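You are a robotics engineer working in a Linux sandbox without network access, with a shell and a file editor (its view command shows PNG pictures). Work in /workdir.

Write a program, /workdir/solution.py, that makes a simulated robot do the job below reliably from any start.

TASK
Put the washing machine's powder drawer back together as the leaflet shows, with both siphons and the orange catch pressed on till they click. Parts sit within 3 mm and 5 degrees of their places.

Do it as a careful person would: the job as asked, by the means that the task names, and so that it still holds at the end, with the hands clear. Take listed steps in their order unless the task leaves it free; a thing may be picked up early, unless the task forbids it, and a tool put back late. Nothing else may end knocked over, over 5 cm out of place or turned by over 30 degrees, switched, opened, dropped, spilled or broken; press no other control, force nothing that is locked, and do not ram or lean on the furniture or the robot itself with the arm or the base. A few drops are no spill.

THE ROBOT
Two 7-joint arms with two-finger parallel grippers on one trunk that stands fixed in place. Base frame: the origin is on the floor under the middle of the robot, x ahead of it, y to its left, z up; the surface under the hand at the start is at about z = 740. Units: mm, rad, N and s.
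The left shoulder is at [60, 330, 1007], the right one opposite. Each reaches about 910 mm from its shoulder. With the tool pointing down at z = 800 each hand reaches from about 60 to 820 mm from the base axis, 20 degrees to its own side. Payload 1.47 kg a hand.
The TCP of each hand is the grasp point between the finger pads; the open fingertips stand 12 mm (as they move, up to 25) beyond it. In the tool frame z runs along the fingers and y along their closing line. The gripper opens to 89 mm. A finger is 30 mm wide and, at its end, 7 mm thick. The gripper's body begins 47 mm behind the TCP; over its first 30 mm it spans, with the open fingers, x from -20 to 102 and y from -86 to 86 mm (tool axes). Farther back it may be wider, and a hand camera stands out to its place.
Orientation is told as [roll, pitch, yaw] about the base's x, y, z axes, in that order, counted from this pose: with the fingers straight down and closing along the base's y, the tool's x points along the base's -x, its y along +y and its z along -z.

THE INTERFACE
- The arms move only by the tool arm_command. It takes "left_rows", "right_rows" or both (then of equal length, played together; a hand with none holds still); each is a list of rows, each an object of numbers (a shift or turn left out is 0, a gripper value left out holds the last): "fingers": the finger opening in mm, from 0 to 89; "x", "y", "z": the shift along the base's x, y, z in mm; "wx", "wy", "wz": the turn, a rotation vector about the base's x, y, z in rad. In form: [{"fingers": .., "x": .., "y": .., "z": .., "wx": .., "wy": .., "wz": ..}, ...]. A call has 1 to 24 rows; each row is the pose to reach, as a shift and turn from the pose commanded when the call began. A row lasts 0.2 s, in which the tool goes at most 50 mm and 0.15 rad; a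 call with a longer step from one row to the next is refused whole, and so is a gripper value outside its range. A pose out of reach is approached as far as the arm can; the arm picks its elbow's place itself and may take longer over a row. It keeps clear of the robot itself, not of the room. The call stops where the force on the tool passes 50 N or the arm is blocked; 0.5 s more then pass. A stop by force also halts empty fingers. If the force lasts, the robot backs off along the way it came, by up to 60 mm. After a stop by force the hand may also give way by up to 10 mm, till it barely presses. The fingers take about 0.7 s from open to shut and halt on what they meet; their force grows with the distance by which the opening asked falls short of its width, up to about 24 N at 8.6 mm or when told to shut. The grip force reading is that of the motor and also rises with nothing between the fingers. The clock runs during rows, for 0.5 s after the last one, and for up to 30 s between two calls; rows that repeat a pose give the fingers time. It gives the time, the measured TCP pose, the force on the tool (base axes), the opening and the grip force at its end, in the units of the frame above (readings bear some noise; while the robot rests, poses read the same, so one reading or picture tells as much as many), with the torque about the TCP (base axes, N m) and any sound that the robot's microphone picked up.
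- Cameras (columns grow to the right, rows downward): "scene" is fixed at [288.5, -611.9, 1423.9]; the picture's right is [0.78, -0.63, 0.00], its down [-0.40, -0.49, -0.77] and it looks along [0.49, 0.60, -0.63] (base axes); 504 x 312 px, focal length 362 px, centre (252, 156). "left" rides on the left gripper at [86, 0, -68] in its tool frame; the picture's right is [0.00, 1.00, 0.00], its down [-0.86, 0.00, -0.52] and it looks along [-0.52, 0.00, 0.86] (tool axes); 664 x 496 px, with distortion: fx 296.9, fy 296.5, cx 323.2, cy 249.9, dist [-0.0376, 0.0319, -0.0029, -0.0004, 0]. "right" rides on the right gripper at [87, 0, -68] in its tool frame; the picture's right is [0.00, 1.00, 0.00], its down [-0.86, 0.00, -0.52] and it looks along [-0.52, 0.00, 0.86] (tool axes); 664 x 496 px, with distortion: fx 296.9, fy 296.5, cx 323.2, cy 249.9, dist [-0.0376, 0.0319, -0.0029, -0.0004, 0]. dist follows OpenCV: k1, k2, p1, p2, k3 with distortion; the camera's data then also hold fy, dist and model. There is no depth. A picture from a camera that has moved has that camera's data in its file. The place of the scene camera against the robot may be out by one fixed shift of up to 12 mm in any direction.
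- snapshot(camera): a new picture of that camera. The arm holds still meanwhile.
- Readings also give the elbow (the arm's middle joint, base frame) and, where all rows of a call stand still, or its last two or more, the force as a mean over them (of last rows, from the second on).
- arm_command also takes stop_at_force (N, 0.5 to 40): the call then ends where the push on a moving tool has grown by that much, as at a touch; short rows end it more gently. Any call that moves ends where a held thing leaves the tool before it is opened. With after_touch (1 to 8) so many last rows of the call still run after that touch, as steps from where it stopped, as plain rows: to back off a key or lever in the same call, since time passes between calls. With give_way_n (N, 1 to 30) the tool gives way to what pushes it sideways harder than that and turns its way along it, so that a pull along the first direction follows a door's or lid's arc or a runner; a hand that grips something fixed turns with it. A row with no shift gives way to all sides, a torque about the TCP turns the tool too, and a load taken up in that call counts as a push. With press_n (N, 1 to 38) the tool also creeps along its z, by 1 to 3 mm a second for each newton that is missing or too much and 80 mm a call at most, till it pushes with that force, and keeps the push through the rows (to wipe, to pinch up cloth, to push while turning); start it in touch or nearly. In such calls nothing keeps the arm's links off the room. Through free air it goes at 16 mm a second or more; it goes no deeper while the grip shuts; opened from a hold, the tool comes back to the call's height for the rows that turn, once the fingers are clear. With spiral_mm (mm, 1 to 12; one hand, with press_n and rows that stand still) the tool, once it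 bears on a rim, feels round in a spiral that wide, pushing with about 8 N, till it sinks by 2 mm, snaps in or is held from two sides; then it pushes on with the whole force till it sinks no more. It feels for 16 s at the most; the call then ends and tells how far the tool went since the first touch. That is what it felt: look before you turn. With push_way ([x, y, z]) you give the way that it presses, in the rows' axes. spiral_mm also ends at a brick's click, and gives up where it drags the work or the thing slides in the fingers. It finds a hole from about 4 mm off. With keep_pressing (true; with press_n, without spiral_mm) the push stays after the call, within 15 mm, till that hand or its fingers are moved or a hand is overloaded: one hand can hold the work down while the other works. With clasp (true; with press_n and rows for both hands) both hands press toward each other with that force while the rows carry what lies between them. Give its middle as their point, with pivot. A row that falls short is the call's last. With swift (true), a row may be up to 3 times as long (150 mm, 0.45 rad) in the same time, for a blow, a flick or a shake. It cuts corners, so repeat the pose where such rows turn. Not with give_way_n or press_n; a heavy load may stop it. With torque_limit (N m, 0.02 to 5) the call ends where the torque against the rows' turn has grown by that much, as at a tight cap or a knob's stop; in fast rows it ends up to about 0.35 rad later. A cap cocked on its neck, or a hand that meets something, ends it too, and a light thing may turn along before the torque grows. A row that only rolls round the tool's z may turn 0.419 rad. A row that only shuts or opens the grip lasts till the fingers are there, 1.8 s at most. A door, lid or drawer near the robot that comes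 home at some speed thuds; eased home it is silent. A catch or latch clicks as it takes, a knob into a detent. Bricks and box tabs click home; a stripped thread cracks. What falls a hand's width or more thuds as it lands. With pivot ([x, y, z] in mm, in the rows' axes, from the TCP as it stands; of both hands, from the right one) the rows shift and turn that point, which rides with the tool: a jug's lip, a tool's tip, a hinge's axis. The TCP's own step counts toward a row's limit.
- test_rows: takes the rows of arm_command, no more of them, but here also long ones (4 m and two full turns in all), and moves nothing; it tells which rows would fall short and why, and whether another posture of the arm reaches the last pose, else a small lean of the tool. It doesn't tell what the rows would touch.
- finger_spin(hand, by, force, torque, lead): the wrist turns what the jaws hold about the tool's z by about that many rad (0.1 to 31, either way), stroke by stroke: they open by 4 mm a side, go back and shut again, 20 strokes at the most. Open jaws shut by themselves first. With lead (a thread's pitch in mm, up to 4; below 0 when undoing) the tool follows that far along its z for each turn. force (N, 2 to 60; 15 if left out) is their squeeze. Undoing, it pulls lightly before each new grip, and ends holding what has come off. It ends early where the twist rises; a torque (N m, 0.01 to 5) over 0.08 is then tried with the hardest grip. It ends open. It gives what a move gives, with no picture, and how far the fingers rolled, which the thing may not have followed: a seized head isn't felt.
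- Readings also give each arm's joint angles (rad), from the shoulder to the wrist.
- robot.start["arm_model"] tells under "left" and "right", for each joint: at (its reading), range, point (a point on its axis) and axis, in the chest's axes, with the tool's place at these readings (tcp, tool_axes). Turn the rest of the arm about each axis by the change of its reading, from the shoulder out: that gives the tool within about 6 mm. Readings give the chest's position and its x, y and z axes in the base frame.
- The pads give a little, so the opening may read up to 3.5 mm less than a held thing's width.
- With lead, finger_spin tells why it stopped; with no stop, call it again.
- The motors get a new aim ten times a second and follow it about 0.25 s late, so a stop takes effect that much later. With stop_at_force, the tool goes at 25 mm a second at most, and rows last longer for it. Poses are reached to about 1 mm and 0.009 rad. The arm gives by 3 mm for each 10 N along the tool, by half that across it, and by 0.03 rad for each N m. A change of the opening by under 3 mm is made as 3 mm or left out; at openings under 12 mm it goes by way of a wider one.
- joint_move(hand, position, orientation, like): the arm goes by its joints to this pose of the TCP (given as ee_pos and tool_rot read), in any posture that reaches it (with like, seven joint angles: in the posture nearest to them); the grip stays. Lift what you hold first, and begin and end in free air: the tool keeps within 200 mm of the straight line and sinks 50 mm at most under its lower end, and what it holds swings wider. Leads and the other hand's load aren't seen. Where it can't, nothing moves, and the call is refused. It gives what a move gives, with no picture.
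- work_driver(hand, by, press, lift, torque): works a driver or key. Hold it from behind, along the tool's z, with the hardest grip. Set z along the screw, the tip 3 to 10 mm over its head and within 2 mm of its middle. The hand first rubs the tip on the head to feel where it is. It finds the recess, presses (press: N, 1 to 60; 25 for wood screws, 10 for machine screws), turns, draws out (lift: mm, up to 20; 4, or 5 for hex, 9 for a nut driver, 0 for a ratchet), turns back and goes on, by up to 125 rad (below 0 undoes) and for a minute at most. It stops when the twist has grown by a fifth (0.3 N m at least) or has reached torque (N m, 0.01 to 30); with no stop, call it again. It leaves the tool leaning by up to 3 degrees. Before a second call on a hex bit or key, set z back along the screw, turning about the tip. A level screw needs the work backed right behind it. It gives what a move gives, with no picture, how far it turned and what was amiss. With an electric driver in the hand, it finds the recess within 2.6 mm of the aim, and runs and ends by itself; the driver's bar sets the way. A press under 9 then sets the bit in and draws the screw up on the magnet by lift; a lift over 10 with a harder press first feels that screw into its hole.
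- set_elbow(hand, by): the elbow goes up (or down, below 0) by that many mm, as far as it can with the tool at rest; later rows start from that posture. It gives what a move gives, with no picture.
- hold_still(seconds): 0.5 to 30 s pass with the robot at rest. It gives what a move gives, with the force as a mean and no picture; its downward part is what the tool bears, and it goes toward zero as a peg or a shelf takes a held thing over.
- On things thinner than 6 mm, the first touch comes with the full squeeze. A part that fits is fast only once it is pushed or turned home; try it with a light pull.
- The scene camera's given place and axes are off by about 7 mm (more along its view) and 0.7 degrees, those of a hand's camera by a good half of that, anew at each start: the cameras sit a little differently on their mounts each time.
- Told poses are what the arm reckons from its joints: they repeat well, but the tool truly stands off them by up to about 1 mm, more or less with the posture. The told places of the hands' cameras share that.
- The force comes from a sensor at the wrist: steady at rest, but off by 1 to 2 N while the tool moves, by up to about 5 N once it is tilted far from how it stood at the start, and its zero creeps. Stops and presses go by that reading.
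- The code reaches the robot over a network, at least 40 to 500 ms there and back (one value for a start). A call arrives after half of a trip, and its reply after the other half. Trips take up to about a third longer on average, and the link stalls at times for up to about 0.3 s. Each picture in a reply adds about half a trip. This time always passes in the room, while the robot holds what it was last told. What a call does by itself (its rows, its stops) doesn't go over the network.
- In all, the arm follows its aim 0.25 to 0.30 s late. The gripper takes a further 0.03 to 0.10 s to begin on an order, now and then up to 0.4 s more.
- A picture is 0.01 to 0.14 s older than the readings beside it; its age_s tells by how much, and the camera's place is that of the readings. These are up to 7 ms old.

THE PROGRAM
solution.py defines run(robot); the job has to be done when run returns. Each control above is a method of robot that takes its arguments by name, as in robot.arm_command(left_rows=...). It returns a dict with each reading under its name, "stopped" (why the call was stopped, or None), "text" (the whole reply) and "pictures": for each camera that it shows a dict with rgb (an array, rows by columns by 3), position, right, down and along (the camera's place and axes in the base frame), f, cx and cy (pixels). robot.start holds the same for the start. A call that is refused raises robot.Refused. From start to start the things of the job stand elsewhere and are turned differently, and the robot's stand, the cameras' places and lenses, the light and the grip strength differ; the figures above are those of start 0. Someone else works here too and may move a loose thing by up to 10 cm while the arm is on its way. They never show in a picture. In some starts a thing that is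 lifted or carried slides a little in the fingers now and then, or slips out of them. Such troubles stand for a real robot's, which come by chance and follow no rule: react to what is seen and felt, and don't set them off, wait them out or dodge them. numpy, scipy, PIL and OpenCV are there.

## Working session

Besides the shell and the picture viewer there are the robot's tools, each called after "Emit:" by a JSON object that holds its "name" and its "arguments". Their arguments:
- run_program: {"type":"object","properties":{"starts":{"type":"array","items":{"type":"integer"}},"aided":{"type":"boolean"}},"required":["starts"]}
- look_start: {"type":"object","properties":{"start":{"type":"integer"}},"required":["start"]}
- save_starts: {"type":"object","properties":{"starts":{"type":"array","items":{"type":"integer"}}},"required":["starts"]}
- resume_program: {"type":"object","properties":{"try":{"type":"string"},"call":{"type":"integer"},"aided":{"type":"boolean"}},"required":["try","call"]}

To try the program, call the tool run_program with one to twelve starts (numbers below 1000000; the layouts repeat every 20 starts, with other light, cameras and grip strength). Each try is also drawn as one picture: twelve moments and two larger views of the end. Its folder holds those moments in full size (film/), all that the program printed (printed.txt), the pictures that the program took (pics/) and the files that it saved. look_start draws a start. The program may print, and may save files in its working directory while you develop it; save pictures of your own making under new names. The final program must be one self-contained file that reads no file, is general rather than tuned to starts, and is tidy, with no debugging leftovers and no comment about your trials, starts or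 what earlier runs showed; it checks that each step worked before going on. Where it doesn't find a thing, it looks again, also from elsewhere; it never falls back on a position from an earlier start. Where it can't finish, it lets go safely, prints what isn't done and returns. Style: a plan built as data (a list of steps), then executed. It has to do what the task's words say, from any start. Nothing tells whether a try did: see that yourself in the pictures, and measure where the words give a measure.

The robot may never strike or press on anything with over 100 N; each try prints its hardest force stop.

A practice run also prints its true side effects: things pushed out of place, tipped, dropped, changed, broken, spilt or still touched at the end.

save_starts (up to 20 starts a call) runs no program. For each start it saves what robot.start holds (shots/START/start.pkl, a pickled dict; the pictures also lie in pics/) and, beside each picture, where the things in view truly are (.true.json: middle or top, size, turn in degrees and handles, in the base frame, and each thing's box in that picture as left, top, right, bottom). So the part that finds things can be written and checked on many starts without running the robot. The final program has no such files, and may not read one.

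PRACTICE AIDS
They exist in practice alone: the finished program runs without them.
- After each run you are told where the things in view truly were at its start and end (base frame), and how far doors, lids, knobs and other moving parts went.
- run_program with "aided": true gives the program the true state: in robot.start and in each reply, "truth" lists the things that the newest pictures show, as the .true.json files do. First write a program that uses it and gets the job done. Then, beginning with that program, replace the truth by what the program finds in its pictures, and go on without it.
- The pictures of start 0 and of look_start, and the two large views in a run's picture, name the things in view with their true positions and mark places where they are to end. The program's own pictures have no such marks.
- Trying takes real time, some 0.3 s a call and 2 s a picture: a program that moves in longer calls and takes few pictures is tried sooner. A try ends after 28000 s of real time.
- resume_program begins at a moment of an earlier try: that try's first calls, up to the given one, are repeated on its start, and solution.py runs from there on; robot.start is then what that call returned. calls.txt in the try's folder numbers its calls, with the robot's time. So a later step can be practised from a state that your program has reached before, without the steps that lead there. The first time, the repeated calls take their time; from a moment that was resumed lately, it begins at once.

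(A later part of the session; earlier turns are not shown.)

```bash
cd /workdir && cat src/10_geometry.py src/20_vision.py
```

```text
"""Puts a washing machine's powder drawer back together.

Every thing is a model of boxes and edges. Its pose comes from laying those edges on the pictures of
the hand cameras, and its boxes tell where fingers fit. The plan at the end of the file lists the steps.
"""
from dataclasses import dataclass, field
from functools import cache, cached_property, partial
from itertools import product

import cv2
import numpy as np
from scipy.spatial import cKDTree
from scipy.spatial.transform import Rotation

# ---------------------------------------------------------------- rigid poses (4 x 4, mm), single or stacked

TABLE_Z = 740.0
TRAY_Z = TABLE_Z + 4
inv = np.linalg.inv
norm = np.linalg.norm


def pose(at=(0, 0, 0), turn=(0, 0, 0)):
    at, turn = np.broadcast_arrays(np.asarray(at, float), np.asarray(turn, float))
    T = np.tile(np.eye(4), (*at.shape[:-1], 1, 1))
    T[..., :3, :3] = Rotation.from_rotvec(turn.reshape(-1, 3).copy()).as_matrix().reshape(*at.shape, 3)
    T[..., :3, 3] = at
    return T


def shift(x=0.0, y=0.0, z=0.0):
    return pose(np.stack(np.broadcast_arrays(x, y, z), -1))


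def spin(angle, axis=2):
    return pose(turn=np.multiply.outer(angle, np.eye(3)[axis]))


def apply(T, points):
    """Points (n x 3) under each of the poses, or one point under one pose."""
    moved_points = np.atleast_2d(points) @ np.swapaxes(T[..., :3, :3], -1, -2) + T[..., None, :3, 3]
    return moved_points if np.ndim(points) > 1 else moved_points[..., 0, :]


def turn_of(T):
    return Rotation.from_matrix(T[..., :3, :3]).as_rotvec()


def yaw_of(T):
    return np.arctan2(T[..., 1, 0] - T[..., 0, 1], T[..., 0, 0] + T[..., 1, 1])


def lean_of(T):
    return np.arccos(np.clip(T[..., 2, 2], -1, 1))


def wrap(angle):
    return (angle + np.pi) % (2 * np.pi) - np.pi


def unit(vector):
    return vector / (norm(vector, axis=-1, keepdims=True) + 1e-9)


def heading(angle):
    return np.stack([np.cos(angle), np.sin(angle), np.zeros_like(angle)], -1)


def facing(z, x, at=(0, 0, 0)):
    """The pose whose z axis runs along z, with its x axis as near to x as can be."""
    z, x = np.broadcast_arrays(unit(z), x)
    y, T = unit(np.cross(z, x)), pose(np.zeros(z.shape) + at)
    T[..., :3, :3] = np.stack([np.cross(y, z), y, z], -1)
    return T


def turns(count):
    return np.arange(count) * 2 * np.pi / count


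DOWN = spin(np.pi, 1)  # the tool pointing straight down
DIRECTIONS = np.array([np.sqrt(1 - z * z) * heading(2.39996 * k) + (0, 0, z)
                       for k, z in enumerate(np.linspace(-0.99, 0.99, 120))])

# ---------------------------------------------------------------- solids and shapes


class Solid:
    """Boxes (x0, x1, y0, y1, z0, z1) along the axes of one frame."""

    def __init__(self, boxes):
        self.lo, self.hi = np.array(boxes, float).reshape(-1, 3, 2).transpose(2, 0, 1)
        self.centres, self.halves = (self.lo + self.hi) / 2, (self.hi - self.lo) / 2
        self.corners = np.concatenate([np.where(c, self.lo, self.hi) for c in np.ndindex(2, 2, 2)])
        self.bounds = np.array([np.where(c, self.lo.min(0), self.hi.max(0)) for c in np.ndindex(2, 2, 2)])
        self.middle, self.radius = self.bounds.mean(0), norm(np.ptp(self.bounds, axis=0)) / 2

    @cached_property
    def hull(self):
        return Solid(np.transpose([self.lo.min(0), self.hi.max(0)]))

    def lowest(self, poses):
        return (poses[..., 2, :3] @ self.corners.T).min(-1) + poses[..., 2, 3]

    def contains(self, points):
        return ((self.lo <= points[:, None]) & (points[:, None] <= self.hi)).all(2).any(1)

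    def hides(self, eye, points):
        ray = (points - eye)[:, None]
        ray = np.where(np.abs(ray) < 1e-9, 1e-9, ray)
        a, b = (self.lo - eye) / ray, (self.hi - eye) / ray
        enter, leave = np.minimum(a, b).max(2), np.maximum(a, b).min(2)
        return ((enter < leave) & (enter < 1) & (leave > 0)).any(1)

    def gaps(self, other, poses):
        """The gap to another solid at each of its poses in this one's frame; below 0 they overlap."""
        gaps = norm(apply(poses, other.middle) - self.middle, axis=1) - self.radius - other.radius
        for fixed in (self.hull, self):
            near = np.flatnonzero(gaps < 30)
            for chunk in np.array_split(near, len(near) // 200 + 1):
                gaps[chunk] = fixed.separations(other, poses[chunk])
        return gaps

    def separations(self, other, poses):
        turn = poses[:, :3, :3]
        axes = np.swapaxes(turn, 1, 2)
        crossed = np.cross(np.eye(3)[:, None], axes[:, None]).reshape(-1, 9, 3)
        crossed = np.where(norm(crossed, axis=2, keepdims=True) > 0.01, unit(crossed), (0, 0, 1))
        axes = np.concatenate([np.broadcast_to(np.eye(3), axes.shape), axes, crossed], 1)
        between = (axes @ np.swapaxes(apply(poses, other.centres), 1, 2))[..., None] - (axes @ self.centres.T)[:, :, None]
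        reach = (np.abs(axes @ turn) @ other.halves.T)[..., None] + (np.abs(axes) @ self.halves.T)[:, :, None]
        return (np.abs(between) - reach).max(1).min((1, 2))


class Sketch:
    """Collects the boxes of a thing and points along its edges, step mm apart."""

    def __init__(self, step):
        self.step, self.rows, self.boxes = step, [], []

    def fractions(self, length):
        n = int(length / self.step + 0.63)
        return (np.arange(n) + 0.5) / max(n, 1)

    def edge(self, points, face_a, face_b, smooth=False):
        faces = [np.broadcast_to(f, points.shape) for f in (face_a, face_b)]
        self.rows.append(np.hstack([points, *faces, np.tile((smooth, self.step), (len(points), 1))]))

    def loop(self, x0, x1, y0, y1, z, r=0.0, up=1, out=1):
        """A level rectangle with corners of radius r."""
        hubs = np.array([[x1 - r, y1 - r, z], [x0 + r, y1 - r, z], [x0 + r, y0 + r, z], [x1 - r, y0 + r, z]])
        for k in range(4):
            arc = heading((k + self.fractions(r * np.pi / 2)) * np.pi / 2)
            self.edge(hubs[k] + r * arc, (0, 0, up), arc * out)
            side, run = heading((k + 1) * np.pi / 2), hubs[(k + 1) % 4] - hubs[k]
            self.edge(hubs[k] + r * side + self.fractions(norm(run))[:, None] * run, (0, 0, up), side * out)
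        return hubs

    def ring(self, x, y, r, z):
        self.loop(x - r, x + r, y - r, y + r, z, r)
        return self

    def hole(self, x, y, r, z, up):
        """The mouth of a hole about the z axis."""
        self.loop(-x, x, -y, y, z + up * 0.35, r, up)
        return self

    def block(self, x0, x1, y0, y1, z0, z1, r=0.0, wall=0.0, floor=0.0, foot=True):
        """An upright prism; with a wall thickness, a frame; with a floor too, an open tub."""
        hubs = self.loop(x0, x1, y0, y1, z1, r)
        if foot:
            self.loop(x0, x1, y0, y1, z0, r, up=-1)
        facets = 8 if r else 1
        drop = self.fractions(z1 - z0)[:, None] * (0, 0, z0 - z1)
        for k in range(4 * facets):
            a, mid, b = heading((k + np.array([0, 0.5, 1])) * np.pi / 2 / facets)
            self.edge(hubs[k // facets] + r * mid + drop, a, b, r > 0)
        if wall:
            self.loop(x0 + wall, x1 - wall, y0 + wall, y1 - wall, z1, max(r - wall, 0), out=-1)
            xa, xb, ya, yb = x0 + 0.3 * r, x1 - 0.3 * r, y0 + 0.3 * r, y1 - 0.3 * r
            self.boxes += [(x0, x0 + wall, ya, yb, z0, z1), (x1 - wall, x1, ya, yb, z0, z1),
                           (xa, xb, y0, y0 + wall, z0, z1), (xa, xb, y1 - wall, y1, z0, z1)]
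            self.boxes += [(xa, xb, ya, yb, z0, z0 + floor)] if floor else []
        else:
            insets = ((0.03, 0.76), (0.3, 0.3), (0.76, 0.03)) if r else ((0, 0),)
            self.boxes += [(x0 + a * r, x1 - a * r, y0 + b * r, y1 - b * r, z0, z1) for a, b in insets]
        return self

    def rod(self, x, y, r, z0, z1, foot=True):
        return self.block(x - r, x + r, y - r, y + r, z0, z1, r, foot=foot)

    def shape(self):
        return Shape(self.boxes, np.vstack(self.rows))


class Shape(Solid):
    """A solid with the edges that a camera sees of it: none that lie inside it or flush between two boxes."""

    def __init__(self, boxes, rows):
        super().__init__(boxes)
        self.boxes, self.rows = np.array(boxes), rows
        P, a, b = rows[:, :3], rows[:, 3:6], rows[:, 6:9]
        past_a, past_b, past_both = (self.contains(P + 0.3 * d) for d in (a - b, b - a, a + b))
        real = np.where(past_both, past_a != past_b, past_a == past_b)
        outward = np.where((past_both & past_a)[:, None], b - a, np.where((past_both & past_b)[:, None], a - b, a + b))
        self.points, self.lifted, self.face_a, self.face_b = P[real], (P + 0.25 * outward)[real], a[real], b[real]
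        self.along, self.smooth, self.spacing = unit(np.cross(a, b))[real], rows[real, 9] > 0, rows[real, 10]

    def plus(self, other, at):
        """This shape with another one fixed to it."""
        return Shape(np.vstack([self.boxes, other.boxes + np.repeat(at, 2)]),
                     np.vstack([self.rows, other.rows + np.pad(at, (0, 8))]))

    def visible(self, eye):
        """Indices of the edge points that show from the eye."""
        ray = eye - self.points
        a, b = (ray * self.face_a).sum(1) > 0, (ray * self.face_b).sum(1) > 0
        index = np.flatnonzero(np.where(self.smooth, a != b, a | b))
        return index[~self.hides(eye, self.lifted[index])]

    @cached_property
    def filling(self):
        """Points spread through the inside."""
        rng, volume = np.random.default_rng(0), self.halves.prod(1)
        box = rng.choice(len(volume), 24, p=volume / volume.sum())
        return self.centres[box] + self.halves[box] * rng.uniform(-0.8, 0.8, (24, 3))

    @cached_property
    def outlines(self):
        """For each of DIRECTIONS, edge points spread evenly over the outline seen from there."""
        table = []
        for direction in DIRECTIONS:
            index = self.visible(self.middle + (300 + 2 * self.radius) * direction)
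            run = np.cumsum(self.spacing[index] * norm(np.cross(self.along[index], direction), axis=1))
            table.append(index[np.searchsorted(run, (np.arange(40) + 0.5) / 40 * run[-1])])
        return np.array(table)


LANE_Y = 31.75


def drawer_shape():
    """The origin is under the middle of its body; x runs toward the rail for the front."""
    s = Sketch(4).block(-124.8, 124.8, -64.75, 64.75, 0, 49.7, r=5, wall=2.5, floor=2.5, foot=False)
    s.block(-99, 122.3, -1.4, 1.4, 2.5, 49.8, foot=False)
    s.boxes.append((63, 66, -62, -1.4, 0, 25))
    s.step = 2.5
    s.block(-124.9, -99, -11.9, 11.9, 44.8, 49.8, foot=False)
    s.loop(-115.85, -108.15, -5.85, 5.85, 58.1)
    s.boxes.append((-116, -108, -6, 6, 49.8, 58))
    s.block(124.8, 129.1, -29.8, 29.8, 8, 49.8, foot=False).block(129.2, 133.3, -40, 40, 8, 47.3)
    for x, side in ((-5, 1), (-30, -1)):
        for lane_edge, (x0, x1) in product(((1.4, 6.1), (57.5, 62.25)), ((2.5, 5.8), (-5.8, -2.5))):
            s.block(x + x0, x + x1, *sorted(np.multiply(lane_edge, side)), 2.5, 42.3, foot=False)
    for x in (-60, 40):
        s.step = 3
        s.ring(x, LANE_Y, 15, 4).rod(x, LANE_Y, 11.5, 2.5, 8, foot=False)
        s.step = 1.5
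        s.rod(x, LANE_Y, 4.05, 8, 40.1, foot=False).ring(x, LANE_Y, 2.9, 40.1)
    return s.shape()


def plate_shape(notch=0.0):
    s = Sketch(1.5).block(-2.05, 2.05, -29.5, 29.5, 0.4 + notch, 43.8)
    if notch:
        s.block(-2.05, 2.05, -29.5, -12, 0.4, 0.4 + notch).block(-2.05, 2.05, 12, 29.5, 0.4, 0.4 + notch)
    return s.block(-1.9, 1.9, -11.3, 11.3, 43.8, 61.4, foot=False).shape()


def siphon_shape():
    return Sketch(1.5).rod(0, 0, 10.5, 0.3, 37.5).ring(0, 0, 10.6, 34).hole(5.2, 5.2, 5.2, 0.25, -1).shape()


def insert_shape():
    s = Sketch(2).block(-27.45, 27.45, -29.2, 29.2, 0.9, 39.7, r=4.3, wall=2.45, floor=2.45)
    s.block(-2, 2, -26.75, 26.75, 3.35, 39.7, foot=False)
    return s.block(-2, 2, -12.4, 12.4, 39.7, 63.1, foot=False).shape()


def lid_shape():
    s = Sketch(2).block(-54.9, 54.9, -31.5, 31.5, 8, 10.8).rod(0, 0, 14.5, 10.8, 24).hole(11, 11, 11, 24, 1)
    return s.block(-53.3, 53.3, -28.85, 28.85, 0, 8).shape()


def catch_shape():
    return Sketch(1.2).block(-10.05, 10.05, -12, 12, 0, 13.5).hole(5.5, 7.5, 0, 0, -1).shape()


def front_shape():
    s = Sketch(2.5).block(-1.7, 10, -84.7, 84.7, 1.8, 70.8, r=1.5).block(-10.35, -1.7, -46, 46, 49, 54.6)
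    return s.block(-10.35, -1.7, -46, -30.9, 2.7, 49).block(-10.35, -1.7, 30.9, 46, 2.7, 49).shape()


def tray_shape(half_depth, holders):
    s = Sketch(5).block(-120, 120, -half_depth, half_depth, 0, 11, r=12, wall=2.7, floor=4)
    s.step = 2.5
    for x, y, half_x, half_y, top in holders:
        s.block(x - half_x, x + half_x, y - half_y, y + half_y, 4, top, wall=2)
    return s.shape()


def tip_depth(opening):
    """How far the fingertips stand beyond the TCP."""
    return np.interp(opening, (0, 12, 22, 35, 50, 70, 89), (24.5, 25.2, 25.2, 24.4, 22.5, 18.6, 12.3))


def finger_boxes(opening, margin=0.0):
    tip, y = tip_depth(opening), opening / 2
    links = [(15, y, y + 7.5, tip - 18, tip), (15, y, y + 12.5, tip - 40, tip - 18),
             (19, y - 1, y + 23, tip - 56, tip - 37), (19, min(y, 10), y + 42, -60, tip - 54)]
    boxes = [(-x, x, *sorted((side * y0, side * y1)), z0, z1) for x, y0, y1, z0, z1 in links for side in (-1, 1)]
    return np.array(boxes + [(-21, 38, -86, 86, -77, -47)]) + np.tile((-margin, margin), 3)


@cache
def gripper(opening, wider):
    """The fingers as they sweep between two openings, the gripper's body, its camera and the wrist."""
    a, b = finger_boxes(opening), finger_boxes(wider)
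    body = [(-38, 38, -86, 86, -110, -77), (30, 112, -24, 24, -115, -47), (-50, 50, -60, 60, -290, -110)]
    return Solid(np.vstack([np.where([True, False] * 3, np.minimum(a, b), np.maximum(a, b)), body]))


FOREARM = Solid([(-52, 52, -52, 52, -52, 350)])

# ---------------------------------------------------------------- pictures

# Each colour is a stretch in the plane of log(red / green) and log(blue / green).
COLOURS = {
    "wood": ((0.09, -0.15), (0.2, -0.3)), "grey": ((0.0, -0.03), (-0.07, 0.1)),
    "pale blue": ((-0.2, 0.19), (-0.26, 0.23)), "teal": ((-0.27, 0.03), (-1.0, 0.05)),
    "blue": ((-0.1, 0.29), (-1.2, 0.85)), "green": ((-0.25, -0.17), (-1.6, -1.1)),
    "purple": ((0.07, 0.22), (0.5, 0.95)), "orange": ((0.35, -0.45), (0.75, -1.3)),
    "yellow": ((0.12, -0.55), (0.3, -1.6)),
}


class View:
    """One picture, rid of its lens's distortion, with what may hide things in it."""

    def __init__(self, picture, hand=None):
        self.hand, self.screens, self.told = hand, [], np.eye(4)
        self.told[:3] = np.transpose([picture[key] for key in ("right", "down", "along", "position")])
        self.told = pose(self.told[:3, 3], turn_of(self.told))
        self.focal, self.centre = picture["f"], np.array([picture["cx"], picture["cy"]])
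        self.size = np.array(picture["rgb"].shape[1::-1])
        lens, pinhole = (np.array([[self.focal, 0, self.centre[0]], [0, fy, self.centre[1]], [0, 0, 1.0]])
< truncated lines 347-401 >
... the colour changes at every half pixel along each normal, span pixels to either side."""
        line = uv[:, None] + np.arange(-span - 1, span + 1.1, 0.5)[:, None] * normal[:, None]
        aside = normal[:, None, ::-1] * (1.2, -1.2)
        colours = sum(sample(self.image, line + k * aside) for k in (-1, 0, 1)) / 3
        return norm(colours[:, 2:] - colours[:, :-2], axis=2)

    def edge_terms(self, C, along):
        """For edge points in the camera's frame: pixel, normal, pixels per mm across it, foreshortening."""
        xy = C[..., :2] / C[..., 2:]
        tangent = along[..., :2] - xy * along[..., 2:]
        length = norm(tangent, axis=-1, keepdims=True) + 1e-9
        normal = tangent[..., ::-1] / length * np.array([1, -1], C.dtype)
        gain = np.concatenate([normal, -(normal * xy).sum(-1, keepdims=True)], -1) * self.focal / C[..., 2:]
        return self.pixels(C), normal, gain, length[..., 0]

    def outline(self, shape, T, screens=()):
        """Pixel, normal, pixels per mm and place in the camera's frame of the shape's edge points that show."""
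        M = inv(self.camera) @ T
        index = shape.visible(inv(M)[:3, 3])
        index = index[self.shows(apply(T, shape.lifted[index]), screens)]
        C = apply(M, shape.points[index])
        *terms, length = self.edge_terms(C, shape.along[index] @ M[:3, :3].T)
        return [term[length > 0.25] for term in (*terms, C)]


def sample(image, uv):
    uv = uv.astype(np.float32)
    return cv2.remap(image, uv[..., 0], uv[..., 1], cv2.INTER_CUBIC, borderMode=cv2.BORDER_REPLICATE)


# ---------------------------------------------------------------- fitting a shape near a known pose


def twist_rows(gain, points):
    return np.concatenate([gain, np.cross(points, gain)], -1)


class Edges:
    """The pictures' edges about a shape's outline, and how a small move along and about frame shifts it."""

    def __init__(self, shape, T, views, frame, span, screens):
        slopes, by_shape, by_camera = [np.zeros((0, 4 * span + 3))], [np.zeros((0, 6))], [np.zeros((0, 6))]
        for view in views:
            uv, normal, gain, C = view.outline(shape, T, screens)
            if len(uv):
                K = inv(frame) @ view.camera
                slopes.append(view.slopes(uv, normal, span))
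                by_shape.append(twist_rows(gain @ K[:3, :3].T, apply(K, C)))
                by_camera.append(-twist_rows(gain, C))
        slope, self.by_shape, self.by_camera = np.vstack(slopes), np.vstack(by_shape), np.vstack(by_camera)
        before, at, after = slope[:, :-2], slope[:, 1:-1], slope[:, 2:]
        self.span, self.count, self.sharpness = span, len(slope), at * ((at > before) & (at >= after))
        between = (self.sharpness > 0) * 0.25 * (before - after) / np.minimum(before - 2 * at + after, -1e-6)
        self.offsets = np.arange(-span, span + 0.1, 0.5) + between
        self.weights = np.clip((self.sharpness - 2) / 7, 0, 1)

    def search(self, slack):
        """The move within slack that lays most of the outline on edges, by a swarm that draws together."""
        rng = np.random.default_rng(0)
        rows = rng.permutation(self.count)[:400]
        J, marks = (self.by_shape[rows] * slack).astype(np.float32), np.sqrt(self.weights[rows]).astype(np.float32)
        swarm, stiff = rng.normal(size=(6000, 6)) * rng.uniform(0.2, 1.3, (6000, 1)), J.T @ J / len(J)
        wide = np.pad(marks, ((0, 0), (13, 13)))
        for blur in (2.5, 2, 1.5, 1.2, 1, 0.8, 0.7):
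            bell = np.exp(-0.5 * (np.arange(-12, 13) / 2 / blur) ** 2)
            merit = np.max([b * wide[:, k:k + marks.shape[1] + 2] for k, b in enumerate(bell)], 0)
            cells = np.clip(2 * (swarm.astype(np.float32) @ J.T + self.span) + 1.5, 0, merit.shape[1] - 1).astype(int)
            score = merit[np.arange(len(J)), cells].mean(1) - 0.006 * (swarm ** 2).sum(1)
            best = swarm[np.argsort(-score)[:60]]
            stir = rng.multivariate_normal(np.zeros(6), inv(stiff * 2 / blur ** 2 + 4 * np.eye(6)), 1500)
            swarm = np.vstack([best, np.repeat(best, 25, axis=0) + stir])
        return best[0] * slack

    def solve(self, J, reach, slack, strain):
        """A least-squares step onto the nearest edges, against the springs of slack, and its score."""
        merit = np.minimum(self.sharpness, 25) * np.exp(-0.5 * (self.offsets / reach) ** 2)
        nearest = np.arange(self.count), merit.argmax(1)
        offset, weight = self.offsets[nearest], self.weights[nearest] * (merit[nearest] > 0.3)
        step = robust_step(J, offset, weight, reach, slack, strain)
        return step, float(np.mean(np.sqrt(weight) * np.exp(-0.5 * ((offset - J @ step) / 0.6) ** 2)))


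def robust_step(J, offset, weight, reach, slack, strain):
    springs, step = np.diag(np.asarray(slack, float) ** -2), np.zeros(J.shape[1])
    for _ in range(3):
        w = weight / (1 + ((offset - J @ step) / (0.45 * reach)) ** 2)
        step = np.linalg.solve(J.T @ (J * w[:, None]) + springs, J.T @ (w * offset) - springs @ strain)
    return step


def moved(T, frame, step):
    return frame @ pose(step[:3], step[3:]) @ inv(frame) @ T


@dataclass
class Sighting:
    T: np.ndarray
    score: float = 0.0  # the share of the outline that lies on edges
    count: int = 0      # how many points of the outline show


def fit(shape, T, views, slack, screens=(), frame=None, search=True):
    """Moves a shape onto the pictures' edges, as far along and about the axes of frame as slack allows."""
    frame, strain = shift(*apply(T, shape.middle)) if frame is None else frame, np.zeros(6)
    for reach in (None, 1.5, 1.2, 1, 0.8)[0 if search else 1:]:
        edges = Edges(shape, T, views, frame, 6 if reach else 45, screens)
        if edges.count < 20:
            return Sighting(T)
        step, score = edges.solve(edges.by_shape, reach, slack, strain) if reach else (edges.search(slack), 0.0)
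        T, strain = moved(T, frame, step), strain + step
    return Sighting(T, score, edges.count)


def calibrate(hand, shape, T, views, screens):
    """Finds how the hand's camera truly sits on its mount, from several views of one standing shape."""
    slack, strain = (4, 4, 4, 0.01, 0.01, 0.01, 20, 20, 0.5, 0.001, 0.001, 0.2), np.zeros(12)
    marks = (shape.middle + np.vstack([np.eye(3), -np.eye(3)]) * (100, 60, 25)).repeat(3, axis=0)
    gain = np.tile(np.diag([10.0, 10, 5]), (6, 1))
    seen = [(view, fit(shape, T, [view], (6, 6, 6, 0.01, 0.01, 0.03), screens)) for view in views]
    seen = [(view, apply(inv(view.camera) @ found.T, marks)) for view, found in seen if found.score > 0.45]
    if len(seen) < 3:
        return Sighting(T)
    for reach in (None, None, None, 1.5, 1.2, 1, 0.8):
        if reach:
            edges = Edges(shape, T, views, T, 6, screens)
            step, score = edges.solve(np.hstack([edges.by_camera, edges.by_shape]), reach, slack, strain)
        else:
            placed = [inv(view.camera) @ T for view, _ in seen]
            J = np.block([[-twist_rows(gain, apply(M, marks)), twist_rows(gain @ M[:3, :3], marks)] for M in placed])
            offset = np.concatenate([(gain * (C - apply(M, marks))).sum(1) for (_, C), M in zip(seen, placed)])
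            step = robust_step(J, offset, np.ones(len(J)), 25, slack, strain)
        T, strain = moved(T, T, step[6:]), strain + step
        hand.mount_error = hand.mount_error @ pose(step[:3], step[3:6])
    return Sighting(T, score, edges.count)


# ---------------------------------------------------------------- finding a thing anywhere in a region


class Clues:
    """What one picture offers for a thing of one colour, leaving out the edges of the things known."""

    def __init__(self, view, colour, known):
        self.view, self.back, self.mask = view, inv(view.camera), view.mask(colour)
        edges, bearing = view.contours
        taken = np.zeros(edges.shape, np.uint8)
        for T, shape in known:
            uv, normal, gain, _ = view.outline(shape, T)
            run = normal[:, ::-1] * (1, -1) * norm(gain[:, :2], axis=1, keepdims=True) * np.median(shape.spacing) * 0.6
            cv2.polylines(taken, np.stack([uv - run, uv + run], 1).round().astype(np.int32), False, 1, 2)
        solid = cv2.morphologyEx(self.mask.astype(np.uint8), cv2.MORPH_OPEN, np.ones((2, 2)))
        edges = edges & (cv2.dilate(solid, np.ones((5, 5))) > 0) & (taken == 0)
        self.far = np.stack([cv2.distanceTransform(
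            (~(edges & (np.abs((bearing - k + 4) % 8 - 4) < 1.1))).astype(np.uint8), cv2.DIST_L2, 5).clip(0, 99)
            for k in range(8)])

    def nearness(self, points, tolerance):
        """How near to an edge each point of the base frame appears, and whether it is in the picture."""
        C = apply(self.back, points)
        uv = self.view.pixels(C)
        far = self.far.min(0)[self.view.cells(uv)] * C[:, 2] / self.view.focal
        return np.exp(-0.5 * (far / tolerance) ** 2), self.view.inside(uv)

    def match(self, shape, poses, tolerance, pull):
        """For many poses at once: outline on edges, outline in view, filling in colour, filling in view, pull."""
        view, M = self.view, (self.back @ poses).astype(np.float32)
        turn, at = M[:, :3, :3].transpose(0, 2, 1), M[:, None, :3, 3]
        index = shape.outlines[((-(turn @ M[:, :3, 3:])[..., 0] - shape.middle) @ DIRECTIONS.T).argmax(1)]
        C = shape.points.astype(np.float32)[index] @ turn + at
        uv, normal, gain, _ = view.edge_terms(C, shape.along.astype(np.float32)[index] @ turn)
        bearing = np.round(np.arctan2(normal[..., 1], normal[..., 0]) * 8 / np.pi).astype(int) % 8
        far, shown = self.far[(bearing, *view.cells(uv))], view.inside(uv)
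        weight = shown / (1 + (far * C[..., 2] / view.focal / tolerance) ** 2)
        filling = view.pixels(shape.filling.astype(np.float32) @ turn + at)
        within = view.inside(filling)
        sums = [weight.sum(1), shown.sum(1), (self.mask[view.cells(filling)] & within).sum(1), within.sum(1)]
        if pull:
            behind, ahead = (self.far[(bearing, *view.cells(uv + k * normal))] for k in (-1.5, 1.5))
            middle = shape.middle @ turn + at[:, 0]
            J = twist_rows(gain @ self.back[:3, :3], (C - middle[:, None]) @ self.back[:3, :3])
            weighted = (J * weight[..., None] ** 2).transpose(0, 2, 1)
            sums += [weighted @ J, weighted @ (far * np.clip((behind - ahead) / 2, -1, 1))[..., None]]
        return sums


def judge(clues, shape, poses, tolerance, slack=None):
    """Scores many poses; with slack, also pulls each one a step toward the edges."""
    chunks = np.array_split(poses, len(poses) // 3000 + 1)
    sums = [[sum(terms) for terms in zip(*(c.match(shape, chunk, tolerance, slack is not None) for c in clues))]
            for chunk in chunks]
    on_edges, outline, coloured, filling, *pull = (np.concatenate(terms) for terms in zip(*sums))
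    score = on_edges / (outline + 20) * (0.3 + 0.7 * coloured / (filling + 1))
    if pull:
        step = np.linalg.solve(pull[0] + np.diag(np.asarray(slack, float) ** -2), pull[1])[..., 0]
        middle, poses = poses[:, :3, :3] @ shape.middle + poses[:, :3, 3], poses.copy()
        poses[:, :3, :3] = Rotation.from_rotvec(step[:, 3:]).as_matrix() @ poses[:, :3, :3]
        poses[:, :3, 3] = middle + step[:, :3] - poses[:, :3, :3] @ shape.middle
    return score, poses


def guesses(shape, clues, region, rests, count):
    """Random poses that put some edge of the shape where all pictures have one: on its rests, or else any."""
    rng = np.random.default_rng(0)
    spots, weight = rng.uniform(*region, (200000, 3)), 1.0
    for clue in clues:
        near, shown = clue.nearness(spots, 2 + shape.radius / 20)
        weight = weight * np.where(shown, near + 0.01, 0.1)
    spots = spots[rng.choice(len(spots), count, p=weight / weight.sum())]
    if rests is None:
        poses, free = pose(turn=Rotation.from_quat(rng.normal(size=(count, 4))).as_rotvec()), slice(3)
    else:
        poses, free = spin(rng.uniform(0, 2 * np.pi, count)) @ rests[rng.integers(len(rests), size=count)], slice(2)
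    touch = (poses[:, :3, :3] @ shape.points[rng.integers(len(shape.points), size=count), :, None])[..., 0]
    poses[:, free, 3] = (spots - touch)[:, free]
    return poses


def find(thing, views, region, known, rests, tumbled=False):
    """The likeliest pose of a thing in a region, among the known things: on one of its rests or, if tumbled, anyhow."""
    shape, clues = thing.shape, [Clues(view, thing.colour, known) for view in views]
    poses, reach = guesses(shape, clues, region, rests, 20000), 2 + shape.radius / 8
    slack = np.array((4, 4, 4, 0.2, 0.2, 0.2) if tumbled else (4, 4, 2, 0.005, 0.005, 0.1))
    if tumbled:
        poses = np.concatenate([poses, guesses(shape, clues, region, None, 60000)])
    rounds = [(1.0, 2500), (1.0, 2000), (0.7, 1200), (0.7, 800), (0.5, 500), (0.5, 400), (0.3, 300), (0.2, 200)]
    for number, (share, keep) in enumerate(rounds):
        score, poses = judge(clues, shape, poses, max(reach * share, 1.2), slack if number else None)
        if tumbled and number > 2:
            score *= footing(shape, poses, known, 2 + reach * share)
        poses = poses[np.argsort(-score)[:keep]]
    finalists = []
    for T in poses:
        if len(finalists) < 4 and all(thing.apart(T, other) > 3 + shape.radius / 10 for other in finalists):
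            finalists.append(T)
    finalists += [T for T in finalists[0] @ thing.mistaken_for if tumbled or abs(T[2, 2] - finalists[0][2, 2]) < 0.1]
    return max((refit(thing, T, views, np.minimum(slack, (2, 2, 2, 0.04, 0.04, 0.04)), known, tumbled)
                for T in finalists), key=evidence)


def clearance(solid, poses, known):
    """The gap between a solid, at each of its poses, and the table or the nearest of the known things."""
    return np.min([solid.lowest(poses) - TABLE_Z, *(other.gaps(solid, inv(T) @ poses) for T, other in known)], 0)


def footing(shape, poses, known, tolerance):
    """Near 1 for the poses in which a shape rests on something, less where it floats or sinks in."""
    return 1 / (1 + (clearance(shape, poses, known) / (2 * tolerance)) ** 4)


def refit(thing, T, views, slack, known, tumbled=False):
    """A fit, marked down where the colour is wrong or a tumbled thing couldn't lie so."""
    sighting = fit(thing.shape, T, views, slack, known)
    filling, hits = apply(sighting.T, thing.shape.filling), []
    for view in views:
        shown = filling[view.shows(filling, known)]
        hits += list(view.mask(thing.colour)[view.cells(view.pixels(apply(inv(view.camera), shown)))])
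    sighting.score *= min(1.0, 0.2 + 1.2 * np.mean(hits)) if hits else 0.5
    if tumbled:
        sighting.score *= footing(thing.shape, sighting.T[None], known, 3)[0]
    return sighting


def evidence(sighting):
    return (sighting.score - 0.3) * (np.sqrt(sighting.count) if sighting.score > 0.3 else 1)
```

```bash
cd /workdir && sed -n 10,85p src/20_vision.py; cat src/30_hand.py src/40_parts.py
```

```text
}


class View:
    """One picture, rid of its lens's distortion, with what may hide things in it."""

    def __init__(self, picture, hand=None):
        self.hand, self.screens, self.told = hand, [], np.eye(4)
        self.told[:3] = np.transpose([picture[key] for key in ("right", "down", "along", "position")])
        self.told = pose(self.told[:3, 3], turn_of(self.told))
        self.focal, self.centre = picture["f"], np.array([picture["cx"], picture["cy"]])
        self.size = np.array(picture["rgb"].shape[1::-1])
        lens, pinhole = (np.array([[self.focal, 0, self.centre[0]], [0, fy, self.centre[1]], [0, 0, 1.0]])
                         for fy in (picture.get("fy", self.focal), self.focal))
        maps = cv2.initUndistortRectifyMap(lens, np.array(picture.get("dist", np.zeros(5)), float), None, pinhole,
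                                           tuple(self.size), cv2.CV_32FC1)
        self.image = cv2.GaussianBlur(sample(picture["rgb"].astype(np.float32), np.dstack(maps)), (0, 0), 0.6).clip(0, 255)

    @property
    def camera(self):
        return self.told @ self.hand.mount_error if self.hand else self.told

    def pixels(self, C):
        """Projects points given in the camera's frame."""
        return C[..., :2] / np.maximum(C[..., 2:], 1.0) * self.focal + self.centre

    def inside(self, uv):
        return ((uv > 6) & (uv < self.size - 7)).all(-1)

    def cells(self, uv):
        """Row and column of the nearest pixel."""
        return tuple((uv[..., k] + 0.5).clip(0, self.size[k] - 1).astype(int) for k in (1, 0))

    def shows(self, points, screens=()):
        """Which points of the base frame lie in the picture with nothing before them."""
        camera = self.camera
        shown = self.inside(self.pixels(apply(inv(camera), points)))
        for T, solid in (*self.screens, *screens):
            back = inv(T)
            shown[shown] = ~solid.hides(apply(back, camera[:3, 3]), apply(back, points[shown]))
        return shown

    @cached_property
    def labels(self):
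        """The nearest of COLOURS for each pixel, with the light's tint taken from the wooden top."""
        logs = np.log(self.image + 4)
        chroma = logs[..., ::2] - logs[..., 1:2]
        wood = (np.abs(chroma - (0.14, -0.22)) < 0.11).all(2) & (self.image[..., 1] > 90)
        chroma -= (np.median(chroma[wood], 0) if wood.mean() > 0.03 else np.array([0.14, -0.22])) - (0.105, -0.17)
        distances = []
        for a, b in np.array(list(COLOURS.values()), np.float32):
            t = ((chroma - a) @ (b - a) / ((b - a) @ (b - a))).clip(0, 1)
            distances.append(norm(chroma - a - t[..., None] * (b - a), axis=2))
        return np.argmin(distances, 0)

    def mask(self, colour):
        return self.labels == list(COLOURS).index(colour)

    @cached_property
    def contours(self):
        """The edge pixels, and which of eight directions each one faces."""
        soft = cv2.GaussianBlur(255 * (self.image / 255) ** 0.7, (0, 0), 0.6)
        dx, dy = cv2.Sobel(soft, -1, 1, 0), cv2.Sobel(soft, -1, 0, 1)
        angle = np.arctan2(2 * (dx * dy).sum(2), (dx * dx - dy * dy).sum(2)) / 2
        return cv2.Canny(soft.astype(np.uint8), 14, 28, L2gradient=True) > 0, angle * 8 / np.pi % 8

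    def slopes(self, uv, normal, span):
        """How sharply the colour changes at every half pixel along each normal, span pixels to either side."""
        line = uv[:, None] + np.arange(-span - 1, span + 1.1, 0.5)[:, None] * normal[:, None]
        aside = normal[:, None, ::-1] * (1.2, -1.2)
        colours = sum(sample(self.image, line + k * aside) for k in (-1, 0, 1)) / 3
        return norm(colours[:, 2:] - colours[:, :-2], axis=2)

    def edge_terms(self, C, along):
        """For edge points in the camera's frame: pixel, normal, pixels per mm across it, foreshortening."""
        xy = C[..., :2] / C[..., 2:]
# ---------------------------------------------------------------- the hands


class Trouble(Exception):
    """Something did not go as it should."""


class Hand:
    """One arm with its gripper, its camera and what it holds."""

    def __init__(self, robot, name):
        self.robot, self.name, self.side = robot, name, 1 if name == "left" else -1
        self.reading, self.mount_error = robot.start, np.eye(4)
        self.load, self.grip, self.snaps = None, None, 0
        self.T = self.read_pose()
        self.mounts = [inv(self.T) @ View(robot.start["pictures"][name]).told]
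        joints = np.array(robot.start["arm_model"][name]["point"]) + robot.start["chest position"]
        self.shoulder = joints[0]
        self.upper_arm, self.forearm = norm(joints[3] - joints[0]), norm(joints[5] - joints[3])
        wrist = apply(inv(self.T), joints[5])
        self.wrist_back, self.wrist_aside = -wrist[2], norm(wrist[:2])
        self.yaw = self.unwrapped_yaw(self.T)

    def read(self, what):
        return self.reading[f"{self.name}_{what}"]

    def read_pose(self):
        return pose(self.read("ee_pos"), Rotation.from_euler("xyz", self.read("tool_rot")).as_rotvec()) @ DOWN

    @property
    def opening(self):
        return self.read("width")

    @property
    def solid(self):
        return gripper(round(self.opening), round(self.opening))

    @property
    def mount(self):
        """The camera's told place in the tool frame, as a mean over all pictures."""
        mounts = np.array(self.mounts)
        return pose(mounts[:, :3, 3].mean(0), Rotation.from_matrix(mounts[:, :3, :3]).mean().as_rotvec())

    # ---- the arm's posture at poses of the tool, taking the elbow to be up

    def wrist(self, T):
        along = T[..., :3, 2]
        behind = T[..., :3, 3] - self.wrist_back * along
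        return behind + self.wrist_aside * unit(np.cross(along, np.cross(self.shoulder - behind, along)))

    def forearm_pose(self, T):
        wrist = self.wrist(T)
        span = norm(self.shoulder - wrist, axis=-1)
        cosine = (span ** 2 + self.forearm ** 2 - self.upper_arm ** 2) / (2 * span * self.forearm)
        return facing(self.shoulder - wrist, (0, 0, 1), wrist) @ spin(np.arccos(cosine.clip(-1, 1)), 1)

    def spare_reach(self, T):
        return self.upper_arm + self.forearm - norm(self.wrist(T) - self.shoulder, axis=-1)

    def bearing(self, T):
        out = T[..., :3, 3] - 0.5 * self.wrist_back * T[..., :3, 2] - self.shoulder
        return np.arctan2(out[..., 1], out[..., 0])

    def wrist_roll(self, T):
        """The last joint's angle: 0 in the middle of its range, about pi at its stops."""
        return wrap(yaw_of(T @ DOWN) - self.bearing(T) - np.pi)

    def unwrapped_yaw(self, T):
        return self.bearing(T) + self.wrist_roll(T) + np.pi

    def strain(self, T, max_lean=1.1):
        """How awkward the poses are; infinite beyond the arm's range."""
        spare, lean = self.spare_reach(T), lean_of(T @ DOWN)
        roll = np.abs(self.wrist_roll(T)) + 0.7 * lean
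        cost = (45 - spare).clip(0) + 3 * roll + 25 * (roll - 2.1).clip(0) + 25 * lean + 25 * lean ** 2
        return np.where((spare > 10) & (roll < 2.7) & (lean < max_lean), cost, np.inf)

    def raised(self, T, height):
        """The pose lifted to at least that height, and drawn in where it would be out of reach."""
        T = shift(z=max(height - T[2, 3], 0)) @ T
        return pose(unit(self.shoulder - self.wrist(T)) * (1, 1, 0) * 1.2 * max(6 - self.spare_reach(T), 0)) @ T

    def aimed(self, spot, distance, yaw, slant):
        """The tool's pose whose camera looks at a spot along yaw, slant rad off straight down."""
        mount = self.mount
        T = spin(yaw) @ spin(np.arcsin(-mount[0, 2]) - slant, 1) @ DOWN
        camera = T @ mount
        T[..., :3, 3] = spot - np.asarray(distance)[..., None] * camera[..., :3, 2] - camera[..., :3, 3]
        return T

    # ---- moving

    def path(self, waypoints, step, turn_step, start=None):
        """Poses and yaws along straight lines through the waypoints, turning the way that the wrist allows."""
        T, yaw = (self.T, self.yaw) if start is None else (start, self.yaw)
        poses, yaws = [], []
        for goal in waypoints:
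            nearest = yaw + wrap(yaw_of(goal @ DOWN) - yaw)
            goal_yaw = nearest if abs(nearest - yaw) < 0.1 else self.unwrapped_yaw(goal)
            lean, goal_lean = turn_of(T @ DOWN @ spin(-yaw)), turn_of(goal @ DOWN @ spin(-goal_yaw))
            way, turn = goal[:3, 3] - T[:3, 3], np.hypot(goal_yaw - yaw, norm(goal_lean - lean))
            n = int(max(norm(way) / step, turn / turn_step)) + 1
            t = np.arange(1, n + 1)[:, None] / n
            yaws.append(yaw + t[:, 0] * (goal_yaw - yaw))
            poses.append(pose(T[:3, 3] + t * way, lean + t * (goal_lean - lean)) @ spin(yaws[-1]) @ DOWN)
            T, yaw = goal, goal_yaw
        return np.concatenate(poses), np.concatenate(yaws)

    def rows(self, poses):
        turned = [np.zeros(3)]
        for turn in turn_of(poses @ inv(self.T)):
            turned.append(min(turn, turn - 2 * np.pi * unit(turn), key=lambda r: norm(r - turned[-1])))
        table = np.hstack([poses[:, :3, 3] - self.T[:3, 3], turned[1:]])
        return [dict(zip(("x", "y", "z", "wx", "wy", "wz"), row)) for row in table.tolist()]

    def can_follow(self, waypoints):
        rows = self.rows(self.path(waypoints, 200, 0.6)[0][:24])
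        return "fall short" not in self.robot.test_rows(**{f"{self.name}_rows": rows})["text"]

    def arrive(self, T, yaw):
        self.T, self.yaw = T, yaw + wrap(yaw_of(T @ DOWN) - yaw)
        if self.load:
            self.load.T = T @ inv(self.grip["G"])

    def command(self, rows, **options):
        self.reading = self.robot.arm_command(**{f"{self.name}_rows": rows}, **options)
        self.snaps += any(word in str(self.reading.get("heard")) for word in ("snap", "click"))
        return self.reading

    def move(self, *waypoints, fingers=None, step=None, rest=0, **options):
        """Goes through the waypoints. Returns why it stopped short, or None."""
        poses, yaws = self.path(waypoints, step or (16 if self.load else 40), 0.1 if self.load else 0.13)
        poses, yaws = (np.concatenate([a, a[-1:].repeat(rest, 0)]) for a in (poses, yaws))
        for leg in np.array_split(np.arange(len(poses)), (len(poses) + 23) // 24):
            rows = self.rows(poses[leg])
            if fingers is not None:
                rows[0]["fingers"] = float(fingers)
            reply = self.command(rows, **options)
            stop = reply["stopped"] or ("out of reach" if "out of reach" in reply["text"] else None)
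            if stop or "press_n" in options:
                reached = self.read_pose()
                self.arrive(reached, yaws[leg][norm(poses[leg] - reached, axis=(1, 2)).argmin()])
            else:
                self.arrive(poses[leg[-1]], yaws[leg[-1]])
            self.check_load()
            if stop:
                return stop
        return None

    def go(self, *waypoints, **options):
        stop = self.move(*waypoints, **options)
        if stop:
            raise Trouble(f"the {self.name} hand stopped: {stop}")

    def check_load(self):
        if self.load and ("left the tool" in self.reading["text"] or self.opening < 0.4 * self.grip["width"]):
            load, self.load = self.load, None
            load.lost = True
            raise Trouble(f"the {load.name} slipped out of the {self.name} hand")

    def unfold(self, target):
        """Goes to the target by the joints, into the posture with the elbow up."""
        like = [-self.side * self.bearing(target), 0.2, 0, 1.5, 0, 1.2, self.side * self.wrist_roll(target)]
        self.reading = self.robot.joint_move(
            hand=self.name, position=target[:3, 3].tolist(), like=[float(q) for q in like],
            orientation=Rotation.from_matrix((target @ DOWN)[:3, :3]).as_euler("xyz").tolist())
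        self.arrive(self.read_pose(), self.unwrapped_yaw(target))

    def set_fingers(self, opening):
        self.command([{"fingers": float(opening)}])

    def close_on(self, thing, grip):
        self.set_fingers(0)
        if not grip["width"] - min(4.5, 0.6 * grip["width"]) < self.opening < grip["width"] + 2.5:
            self.set_fingers(grip["opening"])
            thing.lost = True
            raise Trouble(f"the {self.name} hand missed the {thing.name}")
        self.load, self.grip = thing, grip.copy()
        self.arrive(self.T, self.yaw)

    def let_go(self, back=50):
        self.load = None
        self.set_fingers(self.grip["opening"])
        self.move(self.raised(self.T @ shift(z=-back), 0), step=10)

    def look(self):
        """Takes a picture; the camera's told place also gives the tool's pose more finely than its reading."""
        view = View(self.robot.snapshot(camera=self.name)["pictures"][self.name], self)
        self.mounts.append(inv(self.read_pose()) @ view.told)
        self.arrive(view.told @ inv(self.mount), self.yaw)
        view.screens.append((self.T, Solid(finger_boxes(self.opening, margin=0.7))))
        return view


# ---------------------------------------------------------------- the things, their places and how to hold them

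# G is the tool's pose in the thing's frame; the fingers come with opening and close on width.
GRIP = np.dtype([("G", float, (4, 4)), ("width", float), ("opening", float), ("cost", float)])


@dataclass(eq=False)
class Thing:
    name: str
    shape: Shape
    colour: str
    symmetry: int = 1        # how many turns about its z leave it looking the same
    pinches: tuple = ()      # boxes of it whose opposite faces can be squeezed, each as (axis, *box)
    leeways: tuple = (16, 8)  # how much wider than those the fingers may come
    stance: np.ndarray = field(default_factory=pose)  # how it stands on a level top
    T: np.ndarray = None     # its pose when last known
    lost: bool = True        # it is no longer thought to be there
    vague: bool = True       # it has yet to be made out from close by
    views: list = field(default_factory=list)     # the latest close views of it
    failures: list = field(default_factory=list)  # the grips by which it could not be taken

    @property
    def centre(self):
        return apply(self.T, self.shape.middle)

    @cached_property
    def twins(self):
        return spin(turns(self.symmetry))

    def apart(self, T, other):
        """How far any corner is from its place in the other pose."""
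        corners = self.shape.bounds
        return norm(apply(inv(other) @ T @ self.twins, corners) - corners, axis=2).max(1).min()

    @cached_property
    def mistaken_for(self):
        """The turns about its middle that leave its outer size much the same."""
        size, middle, flips = np.ptp(self.shape.bounds, axis=0), pose(self.shape.middle), [np.eye(4)]
        for flip in middle @ pose(turn=Rotation.create_group("O").as_rotvec()) @ inv(middle):
            if np.allclose(np.abs(flip[:3, :3]) @ size, size, rtol=0.22) and min(self.apart(flip, f) for f in flips) > 1:
                flips.append(flip)
        return np.array(flips)[1:]

    def levelled(self, T):
        """The pose with one of the thing's axes made upright, where it nearly is."""
        axis = T[:3, np.abs(T[2, :3]).argmax()]
        turn, middle = np.cross(axis, (0, 0, np.sign(axis[2]))), pose(apply(T, self.shape.middle))
        return middle @ pose(turn=turn) @ inv(middle) @ T if norm(turn) < 0.05 else T

    @cached_property
    def grips(self):
        grips = np.array([grip for axis, *box in self.pinches for grip in self.grips_on(axis, box)], GRIP)
        deeper = grips["G"] @ shift(z=1.2)
        grips = grips[for_grips(grips, lambda solid, k: self.shape.gaps(solid, deeper[k]), spare=3) > 0.1]
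        turned = np.tile(grips, self.symmetry if self.symmetry > 2 else 1)
        turned["G"] = (self.twins[:len(turned) // len(grips), None] @ grips["G"]).reshape(-1, 4, 4)
        return turned

    def grips_on(self, axis, box):
        """The fingers come from all round the closing axis, more or less deep and to one side."""
        lo, hi = np.reshape(box, (3, 2)).T
        width, middle, axes = hi[axis] - lo[axis], (lo + hi) / 2, np.eye(3)
        face = np.array(list(product(*([middle[k]] if k == axis else np.linspace(lo[k], hi[k], 15) for k in range(3)))))
        for frame in facing(axes[(axis + 1) % 3], axes[(axis + 2) % 3], middle) @ spin(turns(24), 1):
            x, _, z = apply(inv(frame), face).T
            steps = int((x.max() + 6) / 9)
            for aside, bite in product(np.arange(-steps, steps + 1) * 9, (3.4, 5, 7, 9.5, 13, 17)):
                under = np.abs(x - aside) < 14
                tip = z[under].min() + bite
                touch = under & (z < tip)
                cost = (110 / bite + 20 / (1 + norm(face[touch].std(0))) + 0.5 * abs(x[touch].mean() - aside)
                        + 0.15 * norm(face[touch].mean(0) - self.shape.middle) + 0.1 * abs(aside))
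                G = frame @ shift(aside, 0, tip - tip_depth(width))
                for turned, leeway in product((G, G * (-1, -1, 1, 1)), self.leeways):
                    yield turned, width, min(width + leeway, 89), cost + 60 / leeway


@dataclass(eq=False)
class Part(Thing):
    """Its origin is under its middle as it stands in the drawer, and its axes are the drawer's."""
    tray: Thing = None
    place: tuple = ()      # its origin in the drawer's frame
    entry: float = 50.0    # the height of its origin where it first meets the drawer
    lead: float = 0.0      # how far along x it keeps from its place till it is past there
    lies_on: tuple = ()    # the axes about which it can be tipped onto a side
    stands: bool = True    # it can be left standing without a holder
    clicks: bool = False
    clicked: bool = False
    fitted: bool = False

    def rests(self, level, tipped):
        """Its poses on a level top: standing or, if tipped, on a side."""
        sides = [spin(side * np.pi / 2, axis) for axis in self.lies_on for side in (-1, 1)]
        poses = (np.reshape(sides, (-1, 1, 4, 4)) @ self.twins[:12]).reshape(-1, 4, 4) if tipped else np.eye(4)[None]
        poses = poses @ pose(-self.shape.middle)
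        return shift(z=level - self.shape.lowest(poses) + 0.3) @ poses


def for_grips(grips, function, spare=0):
    """Gathers function(the gripper's solid, index) over each set of grips with the same finger openings."""
    results = np.zeros(len(grips))
    for width, opening in set(zip(grips["width"], grips["opening"])):
        index = np.flatnonzero((grips["width"] == width) & (grips["opening"] == opening))
        results[index] = function(gripper(width + spare, opening), index)
    return results


def with_cost(grips, extra):
    """Those grips that are still possible after an extra cost, the best first."""
    grips = grips.copy()
    grips["cost"] += extra
    return grips[cheapest(grips["cost"])]


def cheapest(costs, count=None):
    """The indices of the lowest finite costs, in order."""
    order = np.argsort(costs, axis=None)[:count]
    return np.unravel_index(order[np.isfinite(costs.flat[order])], costs.shape)


def make_drawer():
    walls = [(1, -110, 110, y - 1.25, y + 1.25, 30, 49.7) for y in (-63.5, 63.5)]
    return Thing("powder drawer", drawer_shape(), "grey", pinches=(*walls, (1, -85, 110, -1.4, 1.4, 30, 49.8)), leeways=(34,))


def make_trays():
    return [Thing("blue tray", tray_shape(110, [(x, 45, 5.5, 33.2, 18) for x in (-70, 0)]), "pale blue"),
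            Thing("teal tray", tray_shape(120, [(65, 0, 13.85, 88.9, 12)]), "teal")]


def make_bystanders():
    """The things that are only to be kept clear of, each with the room it is given."""
    leaflet = Thing("leaflet", Sketch(8).block(-210, 210, 0, 3, 0, 297).shape(), "grey", stance=spin(-0.47, 0))
    tub = Thing("tub", Sketch(6).block(-145, 145, -110, 110, 0, 90, r=15, wall=5, floor=4).shape(), "teal", 2)
    return {leaflet: Solid([(-235, 235, -20, 60, 0, 315)]), tub: Solid([(-165, 165, -130, 130, 0, 115)])}


def make_parts(blue_tray, teal_tray):
    """The parts in the leaflet's order."""
    plate = dict(symmetry=2, tray=blue_tray, lies_on=(1,), stands=False, pinches=(
        (0, -2, 2, -11, 11, 30, 61.4), (0, -2, 2, -29, 29, 8, 43.8), (1, -2, 2, -29.5, 29.5, 1, 43.5),
        (1, -2, 2, -11.3, 11.3, 45, 61), (2, -2, 2, 13, 29, 0.4, 43.8), (2, -2, 2, -29, -13, 0.4, 43.8)))
    siphon = dict(symmetry=24, tray=blue_tray, lies_on=(1,), entry=40, clicks=True, pinches=(
        (1, -1, 1, -10.5, 10.5, 0.3, 37.5), (2, -7, 7, -7, 7, 0.3, 37.5)))
    return [
        Part("lane divider", plate_shape(), "grey", place=(-5, LANE_Y, 4), **plate),
        Part("liquid gate", plate_shape(notch=7.2), "blue", place=(-30, -LANE_Y, 4), **plate),
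        Part("softener siphon", siphon_shape(), "blue", place=(40, LANE_Y, 8), **siphon),
        Part("bleach siphon", siphon_shape(), "green", place=(-60, LANE_Y, 8), **siphon),
        Part("dosing insert", insert_shape(), "green", 2, tray=teal_tray, place=(94, -LANE_Y, 4), lead=-2, lies_on=(0, 1),
             pinches=((0, -2, 2, -12, 12, 40, 63.1), (0, -27.45, 27.45, -24, 24, 1, 39.7),
                      (1, -23, 23, -29.2, 29.2, 1, 39.7), (1, -2, 2, -12.4, 12.4, 41, 63))),
        Part("softener lid", lid_shape(), "purple", 2, tray=teal_tray, place=(67, LANE_Y, 42.3),
             pinches=((0, -14.5, 14.5, -1, 1, 11, 24), (1, -1, 1, -14.5, 14.5, 11, 24), (1, -54, 54, -31.5, 31.5, 8, 10.8))),
        Part("release catch", catch_shape(), "orange", 2, tray=blue_tray, place=(-112, 0, 50), entry=58, lies_on=(0, 1),
             clicks=True, pinches=[(axis, -10.05, 10.05, -12, 12, 0, 13.5) for axis in range(3)]),
        Part("drawer front", front_shape(), "grey", tray=teal_tray, place=(135.7, 0, 1.5), lead=0.5, lies_on=(1,),
             stands=False, pinches=((0, -1.7, 10, -83, 83, 2, 70.8), (2, -1.7, 10, -83, 83, 1.8, 70.8))),
    ]
```

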